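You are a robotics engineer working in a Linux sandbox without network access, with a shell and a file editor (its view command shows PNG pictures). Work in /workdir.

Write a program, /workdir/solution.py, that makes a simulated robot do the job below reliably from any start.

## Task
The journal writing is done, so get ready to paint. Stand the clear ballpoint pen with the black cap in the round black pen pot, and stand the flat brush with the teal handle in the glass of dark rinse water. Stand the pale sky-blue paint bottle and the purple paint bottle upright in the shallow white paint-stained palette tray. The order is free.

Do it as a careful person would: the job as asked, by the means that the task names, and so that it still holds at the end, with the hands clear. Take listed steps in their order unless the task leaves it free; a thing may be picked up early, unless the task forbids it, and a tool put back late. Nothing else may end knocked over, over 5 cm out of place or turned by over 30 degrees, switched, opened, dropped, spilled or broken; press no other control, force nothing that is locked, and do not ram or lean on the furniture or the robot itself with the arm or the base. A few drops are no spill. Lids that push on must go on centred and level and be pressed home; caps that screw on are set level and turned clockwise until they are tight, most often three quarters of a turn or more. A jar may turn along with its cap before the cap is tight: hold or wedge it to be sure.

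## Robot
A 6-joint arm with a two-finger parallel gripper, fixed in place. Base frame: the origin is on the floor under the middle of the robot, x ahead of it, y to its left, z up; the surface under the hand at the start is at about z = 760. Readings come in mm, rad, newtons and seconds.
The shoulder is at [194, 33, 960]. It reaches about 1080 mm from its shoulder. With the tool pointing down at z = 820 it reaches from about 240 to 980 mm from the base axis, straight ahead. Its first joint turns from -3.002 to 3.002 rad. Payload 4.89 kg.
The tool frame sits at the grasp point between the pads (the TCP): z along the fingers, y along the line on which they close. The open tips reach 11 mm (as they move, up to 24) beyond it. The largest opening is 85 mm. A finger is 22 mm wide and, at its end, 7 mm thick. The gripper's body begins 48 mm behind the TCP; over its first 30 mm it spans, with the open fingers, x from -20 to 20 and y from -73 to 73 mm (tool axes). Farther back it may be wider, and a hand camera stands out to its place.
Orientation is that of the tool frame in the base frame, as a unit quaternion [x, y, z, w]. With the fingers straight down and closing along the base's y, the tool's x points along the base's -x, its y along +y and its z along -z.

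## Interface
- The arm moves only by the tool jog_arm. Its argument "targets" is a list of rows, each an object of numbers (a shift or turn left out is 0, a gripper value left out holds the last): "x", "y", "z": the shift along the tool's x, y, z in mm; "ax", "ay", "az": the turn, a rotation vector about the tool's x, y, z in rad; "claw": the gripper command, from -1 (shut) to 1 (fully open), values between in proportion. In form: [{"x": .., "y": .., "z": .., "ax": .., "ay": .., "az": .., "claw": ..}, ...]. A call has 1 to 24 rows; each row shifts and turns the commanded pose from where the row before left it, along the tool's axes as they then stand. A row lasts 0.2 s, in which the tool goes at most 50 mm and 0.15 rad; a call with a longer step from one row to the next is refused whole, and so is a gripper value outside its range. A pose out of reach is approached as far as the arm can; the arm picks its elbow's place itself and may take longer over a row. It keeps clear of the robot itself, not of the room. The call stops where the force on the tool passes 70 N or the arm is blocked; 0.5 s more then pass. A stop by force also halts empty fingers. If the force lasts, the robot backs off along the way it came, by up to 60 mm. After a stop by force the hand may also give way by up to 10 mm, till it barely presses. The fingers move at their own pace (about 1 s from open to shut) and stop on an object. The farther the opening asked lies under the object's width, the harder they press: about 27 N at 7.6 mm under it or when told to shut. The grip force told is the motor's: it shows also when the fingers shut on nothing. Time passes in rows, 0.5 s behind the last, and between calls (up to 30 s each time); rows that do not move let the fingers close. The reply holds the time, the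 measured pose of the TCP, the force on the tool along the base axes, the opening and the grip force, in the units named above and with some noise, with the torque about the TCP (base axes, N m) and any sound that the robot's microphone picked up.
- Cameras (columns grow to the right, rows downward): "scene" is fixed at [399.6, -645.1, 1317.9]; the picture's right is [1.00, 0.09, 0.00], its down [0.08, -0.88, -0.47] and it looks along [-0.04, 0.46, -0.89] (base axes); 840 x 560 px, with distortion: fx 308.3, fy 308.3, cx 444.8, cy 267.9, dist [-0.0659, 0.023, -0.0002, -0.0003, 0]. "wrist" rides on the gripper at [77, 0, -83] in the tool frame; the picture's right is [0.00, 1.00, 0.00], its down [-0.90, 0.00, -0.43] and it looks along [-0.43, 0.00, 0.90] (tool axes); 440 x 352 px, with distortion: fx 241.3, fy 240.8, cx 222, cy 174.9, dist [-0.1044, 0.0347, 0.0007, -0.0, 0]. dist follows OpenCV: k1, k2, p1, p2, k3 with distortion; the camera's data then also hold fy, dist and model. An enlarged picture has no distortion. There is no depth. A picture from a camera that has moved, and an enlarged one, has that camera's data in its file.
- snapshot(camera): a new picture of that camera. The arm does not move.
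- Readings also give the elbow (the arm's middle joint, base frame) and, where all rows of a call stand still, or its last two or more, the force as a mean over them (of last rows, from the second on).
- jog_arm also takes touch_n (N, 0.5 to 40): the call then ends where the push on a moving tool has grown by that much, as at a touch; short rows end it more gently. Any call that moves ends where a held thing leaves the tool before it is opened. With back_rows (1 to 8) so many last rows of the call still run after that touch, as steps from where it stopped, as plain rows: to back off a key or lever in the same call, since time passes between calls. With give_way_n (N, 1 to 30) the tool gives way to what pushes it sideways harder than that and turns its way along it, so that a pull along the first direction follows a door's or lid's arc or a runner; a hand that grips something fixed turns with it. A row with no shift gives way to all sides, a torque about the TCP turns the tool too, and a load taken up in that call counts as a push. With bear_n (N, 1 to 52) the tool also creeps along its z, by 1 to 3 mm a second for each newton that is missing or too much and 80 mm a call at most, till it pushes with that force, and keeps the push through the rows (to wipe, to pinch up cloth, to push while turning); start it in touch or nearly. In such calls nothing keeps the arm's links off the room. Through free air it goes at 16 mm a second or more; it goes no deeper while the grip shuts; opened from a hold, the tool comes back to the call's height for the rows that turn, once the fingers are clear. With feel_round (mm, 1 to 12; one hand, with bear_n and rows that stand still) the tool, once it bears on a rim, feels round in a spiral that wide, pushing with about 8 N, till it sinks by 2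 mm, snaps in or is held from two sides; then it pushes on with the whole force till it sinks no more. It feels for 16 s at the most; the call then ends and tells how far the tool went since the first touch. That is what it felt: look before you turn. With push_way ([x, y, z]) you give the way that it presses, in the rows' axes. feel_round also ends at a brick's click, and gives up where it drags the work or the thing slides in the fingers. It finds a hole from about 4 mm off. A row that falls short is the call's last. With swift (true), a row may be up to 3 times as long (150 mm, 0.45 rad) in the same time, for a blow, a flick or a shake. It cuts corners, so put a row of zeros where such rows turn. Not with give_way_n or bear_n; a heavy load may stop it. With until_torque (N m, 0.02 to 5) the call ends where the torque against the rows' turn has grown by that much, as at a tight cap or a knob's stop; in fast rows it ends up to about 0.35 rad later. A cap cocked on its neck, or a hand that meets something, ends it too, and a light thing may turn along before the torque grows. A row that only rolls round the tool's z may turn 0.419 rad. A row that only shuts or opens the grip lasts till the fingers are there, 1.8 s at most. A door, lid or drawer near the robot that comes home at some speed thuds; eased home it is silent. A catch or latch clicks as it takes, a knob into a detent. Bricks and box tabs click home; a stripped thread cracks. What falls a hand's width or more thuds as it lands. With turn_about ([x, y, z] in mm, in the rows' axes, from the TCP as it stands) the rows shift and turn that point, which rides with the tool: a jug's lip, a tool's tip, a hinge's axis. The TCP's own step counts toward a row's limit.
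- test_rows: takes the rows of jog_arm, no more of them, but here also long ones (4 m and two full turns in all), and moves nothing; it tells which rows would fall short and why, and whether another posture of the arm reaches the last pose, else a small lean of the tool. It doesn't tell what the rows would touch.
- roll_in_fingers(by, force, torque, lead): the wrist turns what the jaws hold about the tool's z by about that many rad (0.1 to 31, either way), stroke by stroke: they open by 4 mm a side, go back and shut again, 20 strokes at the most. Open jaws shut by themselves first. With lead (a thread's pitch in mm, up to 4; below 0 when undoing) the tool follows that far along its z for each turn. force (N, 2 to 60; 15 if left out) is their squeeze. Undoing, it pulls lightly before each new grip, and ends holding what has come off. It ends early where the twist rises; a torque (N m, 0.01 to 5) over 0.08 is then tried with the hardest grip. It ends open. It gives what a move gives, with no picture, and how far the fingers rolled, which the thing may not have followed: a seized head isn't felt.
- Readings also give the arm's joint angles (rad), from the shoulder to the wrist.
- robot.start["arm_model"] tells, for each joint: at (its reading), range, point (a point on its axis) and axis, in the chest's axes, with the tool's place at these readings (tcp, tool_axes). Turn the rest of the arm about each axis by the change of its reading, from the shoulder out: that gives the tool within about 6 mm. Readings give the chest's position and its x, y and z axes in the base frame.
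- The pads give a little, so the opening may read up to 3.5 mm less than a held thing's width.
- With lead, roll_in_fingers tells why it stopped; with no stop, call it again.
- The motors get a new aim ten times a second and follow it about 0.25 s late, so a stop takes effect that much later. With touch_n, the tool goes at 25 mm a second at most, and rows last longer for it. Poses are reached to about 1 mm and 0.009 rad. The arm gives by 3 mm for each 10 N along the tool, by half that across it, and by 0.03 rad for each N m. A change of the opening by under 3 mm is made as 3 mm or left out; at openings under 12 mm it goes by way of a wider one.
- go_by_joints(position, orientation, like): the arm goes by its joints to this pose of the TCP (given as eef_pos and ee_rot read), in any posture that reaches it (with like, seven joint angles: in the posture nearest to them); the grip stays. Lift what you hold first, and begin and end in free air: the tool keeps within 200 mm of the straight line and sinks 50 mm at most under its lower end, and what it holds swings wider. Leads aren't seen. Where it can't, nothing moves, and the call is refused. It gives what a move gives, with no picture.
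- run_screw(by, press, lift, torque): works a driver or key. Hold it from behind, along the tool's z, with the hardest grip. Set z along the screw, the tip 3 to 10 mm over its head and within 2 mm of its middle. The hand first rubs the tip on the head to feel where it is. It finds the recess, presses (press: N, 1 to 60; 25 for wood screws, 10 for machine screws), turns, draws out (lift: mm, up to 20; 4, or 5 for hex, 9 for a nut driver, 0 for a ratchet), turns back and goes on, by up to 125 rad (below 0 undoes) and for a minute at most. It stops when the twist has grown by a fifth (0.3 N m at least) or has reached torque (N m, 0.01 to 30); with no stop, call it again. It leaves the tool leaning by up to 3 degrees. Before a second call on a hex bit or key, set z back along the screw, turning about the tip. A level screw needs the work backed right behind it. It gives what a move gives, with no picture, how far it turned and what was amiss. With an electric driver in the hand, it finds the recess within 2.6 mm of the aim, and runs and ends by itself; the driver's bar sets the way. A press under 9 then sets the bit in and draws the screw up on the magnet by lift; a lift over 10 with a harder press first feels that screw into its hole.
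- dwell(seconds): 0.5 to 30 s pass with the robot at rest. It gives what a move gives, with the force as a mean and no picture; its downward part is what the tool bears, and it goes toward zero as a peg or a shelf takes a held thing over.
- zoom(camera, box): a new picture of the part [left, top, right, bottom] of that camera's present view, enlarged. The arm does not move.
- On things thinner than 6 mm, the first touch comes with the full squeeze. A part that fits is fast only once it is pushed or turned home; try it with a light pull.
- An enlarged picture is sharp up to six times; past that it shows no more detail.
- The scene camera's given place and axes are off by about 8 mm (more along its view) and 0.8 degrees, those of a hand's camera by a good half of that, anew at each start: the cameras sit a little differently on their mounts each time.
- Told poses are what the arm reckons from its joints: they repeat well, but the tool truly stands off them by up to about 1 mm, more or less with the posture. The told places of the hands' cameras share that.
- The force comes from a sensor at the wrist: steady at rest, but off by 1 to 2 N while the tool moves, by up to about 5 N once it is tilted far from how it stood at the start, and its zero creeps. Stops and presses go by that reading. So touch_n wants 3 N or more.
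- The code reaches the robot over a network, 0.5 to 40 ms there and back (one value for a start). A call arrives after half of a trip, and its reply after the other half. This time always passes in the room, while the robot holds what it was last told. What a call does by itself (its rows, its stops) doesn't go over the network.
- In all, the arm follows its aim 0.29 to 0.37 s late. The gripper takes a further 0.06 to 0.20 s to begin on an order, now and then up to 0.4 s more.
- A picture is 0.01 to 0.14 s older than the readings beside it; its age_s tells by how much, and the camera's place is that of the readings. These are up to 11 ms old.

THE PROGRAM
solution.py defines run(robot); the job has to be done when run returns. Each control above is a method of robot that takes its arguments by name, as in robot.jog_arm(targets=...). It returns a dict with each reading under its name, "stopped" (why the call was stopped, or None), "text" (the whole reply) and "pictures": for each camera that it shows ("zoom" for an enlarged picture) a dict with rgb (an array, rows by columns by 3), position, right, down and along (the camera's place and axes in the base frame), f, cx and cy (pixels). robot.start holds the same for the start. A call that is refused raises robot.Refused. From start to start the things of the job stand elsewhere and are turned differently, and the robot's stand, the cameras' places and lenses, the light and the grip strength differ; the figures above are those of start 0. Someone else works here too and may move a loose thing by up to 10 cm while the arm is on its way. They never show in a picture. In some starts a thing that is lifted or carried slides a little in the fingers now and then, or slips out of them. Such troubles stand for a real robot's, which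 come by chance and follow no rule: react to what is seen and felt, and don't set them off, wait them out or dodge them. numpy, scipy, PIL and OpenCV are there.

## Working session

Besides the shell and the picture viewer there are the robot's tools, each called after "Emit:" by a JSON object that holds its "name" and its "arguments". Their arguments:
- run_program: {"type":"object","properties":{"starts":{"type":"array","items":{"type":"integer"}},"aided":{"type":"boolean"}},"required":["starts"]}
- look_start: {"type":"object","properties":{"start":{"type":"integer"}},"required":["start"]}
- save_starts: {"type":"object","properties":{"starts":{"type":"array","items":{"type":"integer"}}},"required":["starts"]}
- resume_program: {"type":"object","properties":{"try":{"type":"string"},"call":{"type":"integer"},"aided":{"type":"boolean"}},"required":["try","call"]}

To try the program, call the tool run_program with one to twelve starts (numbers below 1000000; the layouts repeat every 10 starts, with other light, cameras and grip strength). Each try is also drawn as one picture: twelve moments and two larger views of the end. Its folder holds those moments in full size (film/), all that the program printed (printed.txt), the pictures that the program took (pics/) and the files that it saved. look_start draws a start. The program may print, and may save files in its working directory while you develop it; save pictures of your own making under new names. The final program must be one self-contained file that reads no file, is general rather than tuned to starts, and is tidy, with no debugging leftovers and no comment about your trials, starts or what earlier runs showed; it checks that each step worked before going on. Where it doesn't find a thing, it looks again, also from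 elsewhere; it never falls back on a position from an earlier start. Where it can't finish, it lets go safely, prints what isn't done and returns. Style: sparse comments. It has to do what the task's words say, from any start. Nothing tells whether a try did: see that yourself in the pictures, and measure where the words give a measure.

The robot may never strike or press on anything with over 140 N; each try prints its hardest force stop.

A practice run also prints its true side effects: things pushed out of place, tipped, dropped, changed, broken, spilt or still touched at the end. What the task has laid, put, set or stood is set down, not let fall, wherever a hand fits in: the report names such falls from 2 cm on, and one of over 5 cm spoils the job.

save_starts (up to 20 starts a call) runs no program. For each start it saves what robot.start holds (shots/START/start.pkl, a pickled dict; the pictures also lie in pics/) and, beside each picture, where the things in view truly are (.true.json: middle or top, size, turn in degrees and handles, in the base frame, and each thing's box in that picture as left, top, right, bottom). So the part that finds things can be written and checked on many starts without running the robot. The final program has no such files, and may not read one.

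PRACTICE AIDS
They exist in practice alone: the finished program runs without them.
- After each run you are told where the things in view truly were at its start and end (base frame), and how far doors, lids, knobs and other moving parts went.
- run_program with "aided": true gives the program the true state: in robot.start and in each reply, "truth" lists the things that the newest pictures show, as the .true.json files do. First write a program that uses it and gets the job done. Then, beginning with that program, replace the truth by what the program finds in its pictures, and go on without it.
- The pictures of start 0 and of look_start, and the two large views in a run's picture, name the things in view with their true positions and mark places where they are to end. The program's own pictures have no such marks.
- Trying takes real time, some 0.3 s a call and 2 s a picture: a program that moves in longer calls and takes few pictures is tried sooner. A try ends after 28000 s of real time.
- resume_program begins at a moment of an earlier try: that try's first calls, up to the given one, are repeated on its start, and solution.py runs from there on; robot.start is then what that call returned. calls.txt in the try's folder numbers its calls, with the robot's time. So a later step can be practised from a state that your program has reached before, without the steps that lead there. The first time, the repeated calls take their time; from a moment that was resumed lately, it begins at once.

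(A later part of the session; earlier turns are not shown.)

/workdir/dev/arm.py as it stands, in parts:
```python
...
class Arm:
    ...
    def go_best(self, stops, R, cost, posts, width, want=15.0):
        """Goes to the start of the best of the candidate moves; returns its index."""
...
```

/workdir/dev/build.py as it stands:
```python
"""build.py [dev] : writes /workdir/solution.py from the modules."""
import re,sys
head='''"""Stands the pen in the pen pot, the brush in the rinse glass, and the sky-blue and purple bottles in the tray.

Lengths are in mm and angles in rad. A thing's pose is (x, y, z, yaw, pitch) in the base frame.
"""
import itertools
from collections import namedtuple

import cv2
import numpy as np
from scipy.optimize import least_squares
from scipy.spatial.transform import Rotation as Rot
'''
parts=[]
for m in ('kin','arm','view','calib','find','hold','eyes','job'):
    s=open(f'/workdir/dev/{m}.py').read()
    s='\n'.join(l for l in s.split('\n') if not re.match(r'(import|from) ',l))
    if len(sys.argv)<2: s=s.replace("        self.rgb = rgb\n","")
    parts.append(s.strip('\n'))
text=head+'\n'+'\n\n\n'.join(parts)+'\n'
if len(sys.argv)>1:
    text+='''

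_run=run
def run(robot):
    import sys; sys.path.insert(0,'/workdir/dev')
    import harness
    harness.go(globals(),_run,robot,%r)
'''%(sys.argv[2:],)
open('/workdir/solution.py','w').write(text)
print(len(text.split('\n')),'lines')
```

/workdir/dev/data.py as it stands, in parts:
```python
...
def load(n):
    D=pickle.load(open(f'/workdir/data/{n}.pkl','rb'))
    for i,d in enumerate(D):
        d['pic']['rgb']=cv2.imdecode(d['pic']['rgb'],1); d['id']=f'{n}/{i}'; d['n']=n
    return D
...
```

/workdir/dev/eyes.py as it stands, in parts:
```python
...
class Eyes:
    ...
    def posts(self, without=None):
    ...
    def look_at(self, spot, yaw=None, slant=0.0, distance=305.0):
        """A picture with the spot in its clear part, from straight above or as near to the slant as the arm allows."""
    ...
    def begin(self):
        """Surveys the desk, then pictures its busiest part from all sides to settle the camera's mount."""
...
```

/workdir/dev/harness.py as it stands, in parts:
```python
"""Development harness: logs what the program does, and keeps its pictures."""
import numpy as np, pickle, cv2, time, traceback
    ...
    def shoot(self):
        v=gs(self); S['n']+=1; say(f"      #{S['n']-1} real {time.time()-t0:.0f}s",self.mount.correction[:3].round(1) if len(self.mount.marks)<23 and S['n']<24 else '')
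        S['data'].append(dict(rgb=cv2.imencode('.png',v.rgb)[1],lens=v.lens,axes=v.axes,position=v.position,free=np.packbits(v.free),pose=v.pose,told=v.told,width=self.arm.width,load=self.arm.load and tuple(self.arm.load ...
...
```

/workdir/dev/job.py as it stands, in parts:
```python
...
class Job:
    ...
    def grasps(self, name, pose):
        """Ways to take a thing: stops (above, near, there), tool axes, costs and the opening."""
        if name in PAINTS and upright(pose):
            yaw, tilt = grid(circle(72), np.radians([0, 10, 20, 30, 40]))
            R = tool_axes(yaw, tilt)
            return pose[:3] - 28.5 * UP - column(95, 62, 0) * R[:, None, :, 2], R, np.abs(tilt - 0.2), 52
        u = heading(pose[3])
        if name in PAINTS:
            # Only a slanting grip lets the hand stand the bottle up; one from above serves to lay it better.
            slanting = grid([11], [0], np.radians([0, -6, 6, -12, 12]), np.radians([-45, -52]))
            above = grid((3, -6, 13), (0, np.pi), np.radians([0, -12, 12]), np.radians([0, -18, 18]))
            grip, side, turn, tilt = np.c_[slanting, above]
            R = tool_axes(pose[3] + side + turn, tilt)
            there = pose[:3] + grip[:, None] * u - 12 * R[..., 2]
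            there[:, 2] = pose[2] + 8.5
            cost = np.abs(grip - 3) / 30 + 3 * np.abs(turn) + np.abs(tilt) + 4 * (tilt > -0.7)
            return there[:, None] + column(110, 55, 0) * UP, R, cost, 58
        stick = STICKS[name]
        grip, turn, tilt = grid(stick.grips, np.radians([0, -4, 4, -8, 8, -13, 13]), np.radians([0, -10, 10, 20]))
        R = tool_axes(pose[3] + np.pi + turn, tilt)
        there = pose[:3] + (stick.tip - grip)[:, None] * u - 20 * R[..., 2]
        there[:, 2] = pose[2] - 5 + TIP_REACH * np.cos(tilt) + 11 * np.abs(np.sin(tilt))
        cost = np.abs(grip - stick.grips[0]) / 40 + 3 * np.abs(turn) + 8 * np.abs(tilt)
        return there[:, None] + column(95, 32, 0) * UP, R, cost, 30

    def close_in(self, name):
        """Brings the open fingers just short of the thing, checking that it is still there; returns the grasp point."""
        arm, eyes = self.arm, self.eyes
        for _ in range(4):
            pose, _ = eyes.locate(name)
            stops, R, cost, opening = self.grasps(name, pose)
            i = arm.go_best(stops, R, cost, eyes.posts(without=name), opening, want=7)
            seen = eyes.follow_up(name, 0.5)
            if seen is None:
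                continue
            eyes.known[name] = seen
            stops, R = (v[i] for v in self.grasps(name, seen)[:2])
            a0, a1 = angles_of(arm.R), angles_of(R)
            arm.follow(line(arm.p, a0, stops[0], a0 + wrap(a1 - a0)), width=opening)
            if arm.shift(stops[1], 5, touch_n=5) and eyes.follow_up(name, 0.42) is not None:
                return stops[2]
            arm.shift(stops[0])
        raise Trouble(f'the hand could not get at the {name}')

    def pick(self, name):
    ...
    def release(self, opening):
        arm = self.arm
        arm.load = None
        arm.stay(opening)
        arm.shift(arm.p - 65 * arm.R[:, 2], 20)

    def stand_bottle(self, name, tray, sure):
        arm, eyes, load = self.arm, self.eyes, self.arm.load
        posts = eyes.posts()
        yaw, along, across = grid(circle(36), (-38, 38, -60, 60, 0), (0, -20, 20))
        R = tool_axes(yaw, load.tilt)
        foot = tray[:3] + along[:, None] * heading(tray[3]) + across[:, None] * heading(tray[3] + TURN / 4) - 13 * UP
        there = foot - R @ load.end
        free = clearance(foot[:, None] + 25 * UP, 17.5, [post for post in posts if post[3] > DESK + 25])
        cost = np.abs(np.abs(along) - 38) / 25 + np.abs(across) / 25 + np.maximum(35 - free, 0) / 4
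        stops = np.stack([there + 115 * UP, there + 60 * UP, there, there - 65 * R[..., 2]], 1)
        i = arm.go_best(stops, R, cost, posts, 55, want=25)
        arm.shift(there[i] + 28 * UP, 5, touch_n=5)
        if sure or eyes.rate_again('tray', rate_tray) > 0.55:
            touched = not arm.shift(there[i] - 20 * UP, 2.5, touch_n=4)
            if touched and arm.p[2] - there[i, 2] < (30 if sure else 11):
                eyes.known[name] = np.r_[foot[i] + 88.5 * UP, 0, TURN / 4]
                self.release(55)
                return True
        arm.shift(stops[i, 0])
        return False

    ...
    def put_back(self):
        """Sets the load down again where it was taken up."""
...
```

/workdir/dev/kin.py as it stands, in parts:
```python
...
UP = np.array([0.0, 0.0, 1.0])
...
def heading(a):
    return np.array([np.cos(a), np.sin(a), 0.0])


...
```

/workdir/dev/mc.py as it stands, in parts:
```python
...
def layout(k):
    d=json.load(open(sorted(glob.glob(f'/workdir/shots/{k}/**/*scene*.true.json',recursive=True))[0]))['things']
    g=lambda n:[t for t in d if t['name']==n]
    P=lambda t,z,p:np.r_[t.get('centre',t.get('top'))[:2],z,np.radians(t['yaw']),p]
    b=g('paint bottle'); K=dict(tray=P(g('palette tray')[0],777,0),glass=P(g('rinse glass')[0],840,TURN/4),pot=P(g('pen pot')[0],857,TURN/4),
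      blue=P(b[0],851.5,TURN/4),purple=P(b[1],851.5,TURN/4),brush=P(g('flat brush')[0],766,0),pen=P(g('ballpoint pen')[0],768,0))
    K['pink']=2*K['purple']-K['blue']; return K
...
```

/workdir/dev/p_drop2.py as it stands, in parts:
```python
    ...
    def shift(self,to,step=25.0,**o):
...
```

View /tmp/m.png

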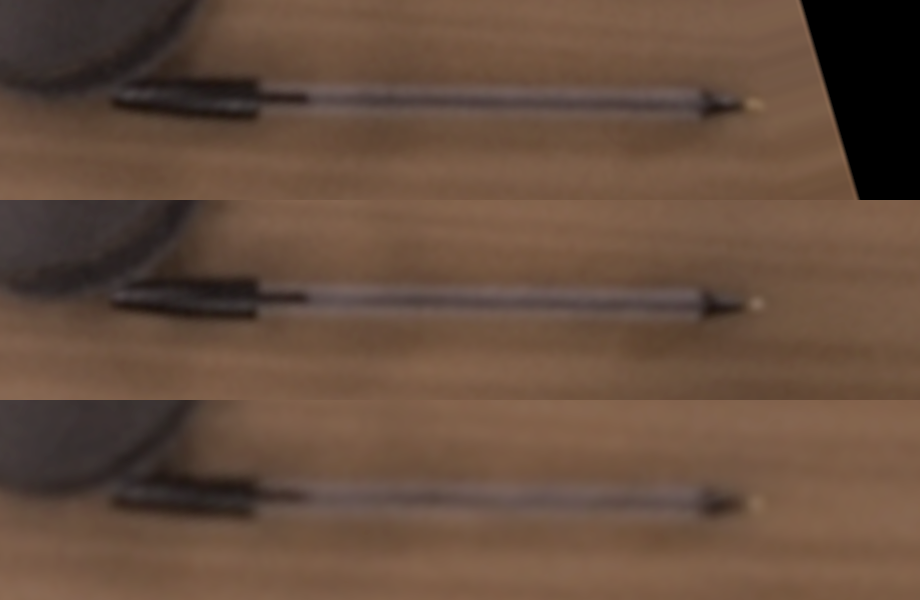

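```bash
cd /workdir/dev; cat > p_scatter.py <<'E'
"""Practice only (aided): lays the things about on the desk and pictures them there."""
import numpy as np
def patch(ns,S,robot,rounds='4'):
    g=type('G',(),ns); UP=g.UP; heading=ns['heading']; Trouble=ns['Trouble']; T={}
    rng=np.random.default_rng(int(robot.start['pictures']['scene']['rgb'].sum()))
    def digest(truth):
        by={}
        for t in truth: by.setdefault(t['name'],[]).append(t)
        C=lambda t:np.array(t.get('centre',t.get('top')),float); out={}
        if 'ballpoint pen' in by and 'pen cap' in by:
            c=C(by['ballpoint pen'][0]); u=c-C(by['pen cap'][0]); out['pen']=np.r_[c,np.arctan2(u[1],u[0]),np.arcsin(u[2]/np.linalg.norm(u))]
        if 'flat brush' in by: t=by['flat brush'][0]; out['brush']=np.r_[C(t),np.radians(t['yaw']),0]
        for k,n,z in (('pot','pen pot',857),('glass','rinse glass',840)):
            if n in by: out[k]=np.r_[C(by[n][0])[:2],z,0,np.pi/2]
        for t in by.get('palette tray',[]):
            if 'top' in t: out['tray']=np.r_[C(t)[:2],777,np.radians(t['yaw']),0]
        for k in ('blue','purple','pink'):
            if k+' paint flip lid' in by and 'paint bottle' in by:
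                lid=C(by[k+' paint flip lid'][0]); c=min((C(t) for t in by['paint bottle']),key=lambda c:abs(np.linalg.norm(c-lid)-52)); u=lid-c
                if abs(np.linalg.norm(u)-52)<3: out[k]=np.r_[c[:2],c[2]+44.5,0,np.pi/2] if u[2]>45 else np.r_[c,np.arctan2(u[1],u[0]),np.arcsin(u[2]/np.linalg.norm(u))]
        return out
    E=ns['Eyes']; shoot=E.shoot
    class R2:
        def __getattr__(s,k): return getattr(robot,k)
        def snapshot(s,**k):
            r=robot.snapshot(**k); T.update(digest(r['truth'])); return r
    def sh(self):
        self.robot=R2(); v=shoot(self); S['data'][-1]['truth']={k:p.copy() for k,p in T.items()}; self.known.update({k:np.r_[p[:4],p[4] if p[4]>1 else 0] for k,p in T.items()}); return v
    E.shoot=sh
    E.locate=lambda self,name:(self.known[name],None)
    E.follow_up=lambda self,name,least:(S.update(note=('close',name)),self.shoot(),self.known[name])[2]
    def work(job):
        arm,eyes=job.arm,job.eyes
        S['note']=('survey',None); eyes.begin()
        for k in ('blue','purple','pen'):
            if k not in T: print('no truth',k); return
        T0=dict(T); A=np.array([T0[k][:2] for k in ('purple','pen','tray','glass','pot','brush','pot','brush')])
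        bottle=rng.choice(['blue','purple'],p=[.6,.4]); bottles=['blue'] if bottle=='blue' else ['blue','purple']
        def spot(name):
            L=ns['SHAPES'][name].length
            for _ in range(500):
                m=rng.random(); yaw=rng.random()*2*np.pi
                if m<.2: c=T[rng.choice(['pot','glass'])][:2]+rng.uniform(50,120)*heading(rng.random()*7)[:2]
                elif m<.33: c=T['tray'][:2]+rng.normal(size=2)*25
                else: c=rng.dirichlet([.35]*len(A))@A+rng.normal(size=2)*30
                pts=np.r_[c,790]+np.linspace(-L/2,L/2,9)[:,None]*heading(yaw)
                others=[(*(T[k][:3]+s*heading(T[k][3]))[:2],8,900) for k in ('pen','brush') if k!=name for s in range(-90,91,30)]
                from scipy.spatial import Delaunay
                if ns['clearance'](pts,10 if L>100 else 30,[p for p in eyes.posts(name) if p[3]>785]+others)>4 and Delaunay(A).find_simplex(c+.12*(A.mean(0)-c))>=0: return np.r_[c,768],yaw
        for r in range(int(rounds)):
            names=['pen','brush']+bottles
            for name in names:
                if name in bottles and r%2 or T[name][2]<740: continue
                try:
                    job.pick(name); p,R=arm.load.origin; taken=eyes.known[name]; a=ns['angles_of'](R); up=taken[4]>1
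                    for _ in range(12):
                        c,yaw=spot(name); turn=yaw-taken[3]
                        R1=ns['tool_axes'](yaw if up else a[0]+turn,a[1]-1.0 if up else a[1]); off=ns['Rot'].from_rotvec(turn*UP).apply(p-taken[:3])*[1,1,0]
                        there=c+(0 if up else off)+(50 if up else 20)*UP
                        try: arm.go_best((there+ns['column'](110,0)*UP)[None],R1[None],0,eyes.posts(),arm.width+20)
                        except ns['Dropped']: raise
                        except Trouble: continue
                        arm.shift(there-15*UP,5,touch_n=4); arm.shift(arm.p+3*UP); job.release(arm.width+22); eyes.known[name]=np.r_[c,yaw,0]; break
                    else: job.put_back()
                except Trouble as t: S['say']('scatter',t)
                S['note']=('look',name)
                try: eyes.look_at(eyes.known[name]+np.r_[rng.normal(size=2)*20,0,0,0],rng.random()*7)
                except Trouble as t: S['say']('look',t)
            for name in names:
                if T[name][2]<740: continue
                try:
                    S['note']=('look',name); eyes.look_at(T[name]+np.r_[rng.normal(size=2)*25,0,0,0],rng.random()*7,rng.choice([0,0,.3,-.25]))
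                    if name=='pen': S['note']=('far',name); eyes.look_at(T[name]+np.r_[rng.normal(size=2)*70,0,0,0],rng.random()*7,0,450)
                except Trouble as t: S['say']('look',t)
        job.undone=[]
    ns['Job'].work=work
E
python build.py dev p_scatter 4
```

```text
1229 lines
```

Emit:
{"name": "run_program", "arguments": {"starts": [246,251], "aided": true}}

```text
start 246: the program ran to its end; ended at 519 s after 325 calls; force stops 0; side effects: blue paint tipped; picture: runs/026_start246/film.png
truly, at the start (base frame, mm): ballpoint pen middle [674.0, -261.0, 768.0], turned -130.0 degrees; pen pot middle [439.0, -506.0, 809.0], turned 111.0 degrees; flat brush middle [559.0, -395.0, 765.0], turned 92.0 degrees; rinse glass middle [540.0, -70.0, 800.0], turned 61.0 degrees; paint bottle middle [873.0, 253.0, 807.0], turned 82.0 degrees; palette tray top [382.0, -22.0, 764.0], turned -86.0 degrees; paint bottle middle [899.0, 230.0, 807.0], turned -28.0 degrees; pen cap middle [631.0, -315.0, 769.0], turned -130.0 degrees
truly, at the end (base frame, mm): ballpoint pen middle [627.0, -217.0, 767.0], turned 1.0 degrees; pen pot middle [439.0, -506.0, 809.0], turned 111.0 degrees; flat brush middle [734.0, -30.0, 780.0], turned -71.0 degrees; rinse glass middle [540.0, -70.0, 800.0], turned 61.0 degrees; paint bottle middle [551.0, 46.0, 778.0], turned -114.0 degrees; palette tray top [382.0, -22.0, 764.0], turned -86.0 degrees; paint bottle middle [899.0, 230.0, 807.0], turned -28.0 degrees; paint bottle cap middle [513.0, 61.0, 775.0], turned -114.0 degrees; blue paint flip lid middle [503.0, 65.0, 775.0], turned to 0.0 degrees (shut 0.0, open 150.0); journal front pages middle [747.0, -20.0, 771.0], turned to 180.8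 degrees (shut 0.0, open 183.0); pink clip jaw middle [820.0, 75.0, 783.0], turned to 11.9 degrees (shut 0.0, open 34.0); pink clip middle [822.0, 76.0, 771.0], turned -135.0 degrees; pebble picture offcut middle [600.0, 315.0, 764.0], its own corners [[582.0, 327.0, 764.0], [579.0, 311.0, 764.0], [618.0, 303.0, 763.0], [621.0, 319.0, 764.0]], 100% lying open; purple paint flip lid middle [899.0, 230.0, 859.0], turned to -0.0 degrees (shut 0.0, open 150.0); palette tray middle [382.0, -22.0, 769.0], turned -86.0 degrees; pink paint flip lid middle [916.0, 199.0, 859.0], turned to -0.0 degrees (shut 0.0, open 150.0)
truly, parts that move: journal front pages turns from 0 (shut) to 183 (open) degrees: 180.8 at the start, 180.2 to 180.9 on the way, 180.8 at the end; blue paint flip lid turns from 0 (shut) to 150 (open) degrees: -0 at the start, -0 to -0 on the way, 0 at the end; purple paint flip lid turns from 0 (shut) to 150 (open) degrees: -0 at the start, -0 to -0 on the way, -0 at the end; pink paint flip lid turns from 0 (shut) to 150 (open) degrees: -0 at the start, -0 to -0 on the way, -0 at the end; pink clip jaw turns from 0 (shut) to 34 (open) degrees: 11.9 at the start, 11.9 to 12.3 on the way, 11.9 at the end; written journal page turns from 0 (shut) to 181 (open) degrees: -0 at the start, -0 to -0 on the way, -0 at the end; stamp case lid turns from 0 (shut) to 175 (open) degrees: -0 at the start, -0 to -0 on the way, -0 at the end; heat tool switch slides from 0 (shut) to 12 (open) mm: 0 at the start, 0 to 0 on the way, 0 at the end
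Done: the pen, the brush and both bottles are in their places.

start 251: the program ran to its end; ended at 521 s after 334 calls; force stops 0; side effects: blue paint tipped; picture: runs/026_start251/film.png
truly, at the start (base frame, mm): ballpoint pen middle [327.0, -696.0, 768.0], turned -175.0 degrees; pen pot middle [45.0, -702.0, 809.0], turned -79.0 degrees; flat brush middle [148.0, -469.0, 765.0], turned -25.0 degrees; rinse glass middle [385.0, -358.0, 800.0], turned -10.0 degrees; paint bottle middle [832.0, -474.0, 807.0], turned 37.0 degrees; palette tray top [574.0, -59.0, 764.0], turned 139.0 degrees; paint bottle middle [833.0, -508.0, 807.0], turned -73.0 degrees; palette tray middle [574.0, -59.0, 769.0], turned 139.0 degrees; pebble picture offcut middle [683.0, -237.0, 764.0], its own corners [[678.0, -216.0, 764.0], [665.0, -225.0, 764.0], [687.0, -258.0, 763.0], [700.0, -249.0, 764.0]], 100% lying open
truly, at the end (base frame, mm): ballpoint pen middle [104.0, -722.0, 765.0], turned -38.0 degrees; pen pot middle [45.0, -702.0, 809.0], turned -79.0 degrees; flat brush middle [582.0, -60.0, 781.0], turned 62.0 degrees; rinse glass middle [386.0, -361.0, 800.0], turned -9.0 degrees; paint bottle middle [265.0, -490.0, 777.0], turned 8.0 degrees; palette tray top [574.0, -59.0, 764.0], turned 139.0 degrees; paint bottle middle [833.0, -508.0, 807.0], turned -73.0 degrees; paint bottle cap middle [271.0, -531.0, 776.0], turned 8.0 degrees; blue paint flip lid middle [273.0, -541.0, 776.0], turned to 0.0 degrees (shut 0.0, open 150.0); pen cap middle [146.0, -668.0, 766.0], turned -38.0 degrees; journal front pages middle [550.0, -578.0, 771.0], turned to 180.8 degrees (shut 0.0, open 183.0); written journal page middle [512.0, -707.0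, 775.0], turned to -0.0 degrees (shut 0.0, open 181.0); blank journal page middle [512.0, -707.0, 775.0], turned to -0.0 degrees (shut 0.0, open 181.0); art journal middle [513.0, -710.0, 769.0], turned -106.0 degrees; paint towel middle [298.0, -834.0, 774.0], its own corners [[329.0, -726.0, 766.0], [318.0, -728.0, 772.0], [307.0, -720.0, 776.0], [332.0, -731.0, 783.0]], 27% lying open
truly, parts that move: journal front pages turns from 0 (shut) to 183 (open) degrees: 180.8 at the start, 180.8 to 180.8 on the way, 180.8 at the end; blue paint flip lid turns from 0 (shut) to 150 (open) degrees: -0 at the start, -0 to 0.7 on the way, 0 at the end; pink paint flip lid turns from 0 (shut) to 150 (open) degrees: -0 at the start, -0 to -0 on the way, -0 at the end; pink clip jaw turns from 0 (shut) to 34 (open) degrees: 11.9 at the start, 11.9 to 11.9 on the way, 11.9 at the end; purple paint flip lid turns from 0 (shut) to 150 (open) degrees: -0 at the start, -0 to -0 on the way, -0 at the end; written journal page turns from 0 (shut) to 181 (open) degrees: -0 at the start, -0 to -0 on the way, -0 at the end; stamp case lid turns from 0 (shut) to 175 (open) degrees: -0 at the start, -0 to -0 on the way, -0 at the end; blank journal page turns from 0 (shut) to 181 (open) degrees: -0 at the start, -0 to -0 on the way, -0 at the end
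Done: the pen, the brush and both bottles are in their places.
```

Emit:
{"name": "save_starts", "arguments": {"starts": [250,260,270,280,290,252,262,272,282,292,253,263,273,283,293,256,266,276,286,296]}}

```text
shots/250: start.pkl, pics/000_scene.true.json, pics/000_wrist.true.json
shots/260: start.pkl, pics/000_scene.true.json, pics/000_wrist.true.json
shots/270: start.pkl, pics/000_scene.true.json, pics/000_wrist.true.json
shots/280: start.pkl, pics/000_scene.true.json, pics/000_wrist.true.json
shots/290: start.pkl, pics/000_scene.true.json, pics/000_wrist.true.json
shots/252: start.pkl, pics/000_scene.true.json, pics/000_wrist.true.json
shots/262: start.pkl, pics/000_scene.true.json, pics/000_wrist.true.json
shots/272: start.pkl, pics/000_scene.true.json, pics/000_wrist.true.json
shots/282: start.pkl, pics/000_scene.true.json, pics/000_wrist.true.json
shots/292: start.pkl, pics/000_scene.true.json, pics/000_wrist.true.json
shots/253: start.pkl, pics/000_scene.true.json, pics/000_wrist.true.json
shots/263: start.pkl, pics/000_scene.true.json, pics/000_wrist.true.json
shots/273: start.pkl, pics/000_scene.true.json, pics/000_wrist.true.json
shots/283: start.pkl, pics/000_scene.true.json, pics/000_wrist.true.json
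shots/293: start.pkl, pics/000_scene.true.json, pics/000_wrist.true.json
shots/256: start.pkl, pics/000_scene.true.json, pics/000_wrist.true.json
shots/266: start.pkl, pics/000_scene.true.json, pics/000_wrist.true.json
shots/276: start.pkl, pics/000_scene.true.json, pics/000_wrist.true.json
shots/286: start.pkl, pics/000_scene.true.json, pics/000_wrist.true.json
shots/296: start.pkl, pics/000_scene.true.json, pics/000_wrist.true.json
```

Emit:
{"name": "save_starts", "arguments": {"starts": [254,264,274,284,294,257,267,277,287,297,258,268,278,288,298,259,269,279,289,299]}}

```text
shots/254: start.pkl, pics/000_scene.true.json, pics/000_wrist.true.json
shots/264: start.pkl, pics/000_scene.true.json, pics/000_wrist.true.json
shots/274: start.pkl, pics/000_scene.true.json, pics/000_wrist.true.json
shots/284: start.pkl, pics/000_scene.true.json, pics/000_wrist.true.json
shots/294: start.pkl, pics/000_scene.true.json, pics/000_wrist.true.json
shots/257: start.pkl, pics/000_scene.true.json, pics/000_wrist.true.json
shots/267: start.pkl, pics/000_scene.true.json, pics/000_wrist.true.json
shots/277: start.pkl, pics/000_scene.true.json, pics/000_wrist.true.json
shots/287: start.pkl, pics/000_scene.true.json, pics/000_wrist.true.json
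shots/297: start.pkl, pics/000_scene.true.json, pics/000_wrist.true.json
shots/258: start.pkl, pics/000_scene.true.json, pics/000_wrist.true.json
shots/268: start.pkl, pics/000_scene.true.json, pics/000_wrist.true.json
shots/278: start.pkl, pics/000_scene.true.json, pics/000_wrist.true.json
shots/288: start.pkl, pics/000_scene.true.json, pics/000_wrist.true.json
shots/298: start.pkl, pics/000_scene.true.json, pics/000_wrist.true.json
shots/259: start.pkl, pics/000_scene.true.json, pics/000_wrist.true.json
shots/269: start.pkl, pics/000_scene.true.json, pics/000_wrist.true.json
shots/279: start.pkl, pics/000_scene.true.json, pics/000_wrist.true.json
shots/289: start.pkl, pics/000_scene.true.json, pics/000_wrist.true.json
shots/299: start.pkl, pics/000_scene.true.json, pics/000_wrist.true.json
```

```bash
cd /workdir; python - <<'E'
import glob,cv2,numpy as np,os
R={}
for f in glob.glob('shots/*/pics/000_wrist.png'):
    n=int(f.split('/')[1]); im=cv2.imread(f)[...,::-1].astype(np.float32)[:200]
    l=np.log(cv2.GaussianBlur(im,(0,0),2)+8); m=l.reshape(-1,3).mean(0)
    g=im.mean(2); hp=g-cv2.medianBlur(g,3); mid=cv2.GaussianBlur(g,(0,0),.8)-cv2.GaussianBlur(g,(0,0),1.6); low=cv2.GaussianBlur(g,(0,0),2)-cv2.GaussianBlur(g,(0,0),4)
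    R[n]=np.array([m.mean(),m[0]-m[1],m[1]-m[2],np.log(np.median(np.abs(g-cv2.GaussianBlur(g,(0,0),1)))+.05),np.log(np.percentile(np.abs(mid),99)/np.percentile(np.abs(low),99))])
D={n:v-np.mean([w for k,w in R.items() if k%10==n%10],0) for n,v in R.items()}
A=np.array(list(D.values())); N=np.array(list(D))
for k,name in enumerate(['bright','red','yellow','noise','sharp']):
    o=np.argsort(A[:,k]); print(name,'sd',A[:,k].std().round(3),[(int(N[i]),round(float(A[i,k]),2)) for i in list(o[:4])+list(o[-4:])])
E
```

```text
bright sd 0.09 [(286, -0.15), (277, -0.15), (262, -0.15), (9, -0.13), (7, 0.17), (258, 0.19), (299, 0.19), (6, 0.22)]
red sd 0.028 [(299, -0.06), (282, -0.06), (256, -0.05), (278, -0.05), (283, 0.04), (298, 0.04), (279, 0.04), (19, 0.06)]
yellow sd 0.033 [(299, -0.08), (287, -0.06), (278, -0.06), (282, -0.06), (17, 0.05), (269, 0.05), (253, 0.07), (283, 0.07)]
noise sd 0.22 [(283, -0.55), (16, -0.44), (14, -0.43), (262, -0.41), (253, 0.31), (278, 0.38), (273, 0.39), (252, 0.44)]
sharp sd 0.113 [(16, -0.28), (283, -0.23), (8, -0.22), (254, -0.18), (4, 0.18), (253, 0.2), (9, 0.2), (260, 0.21)]
```

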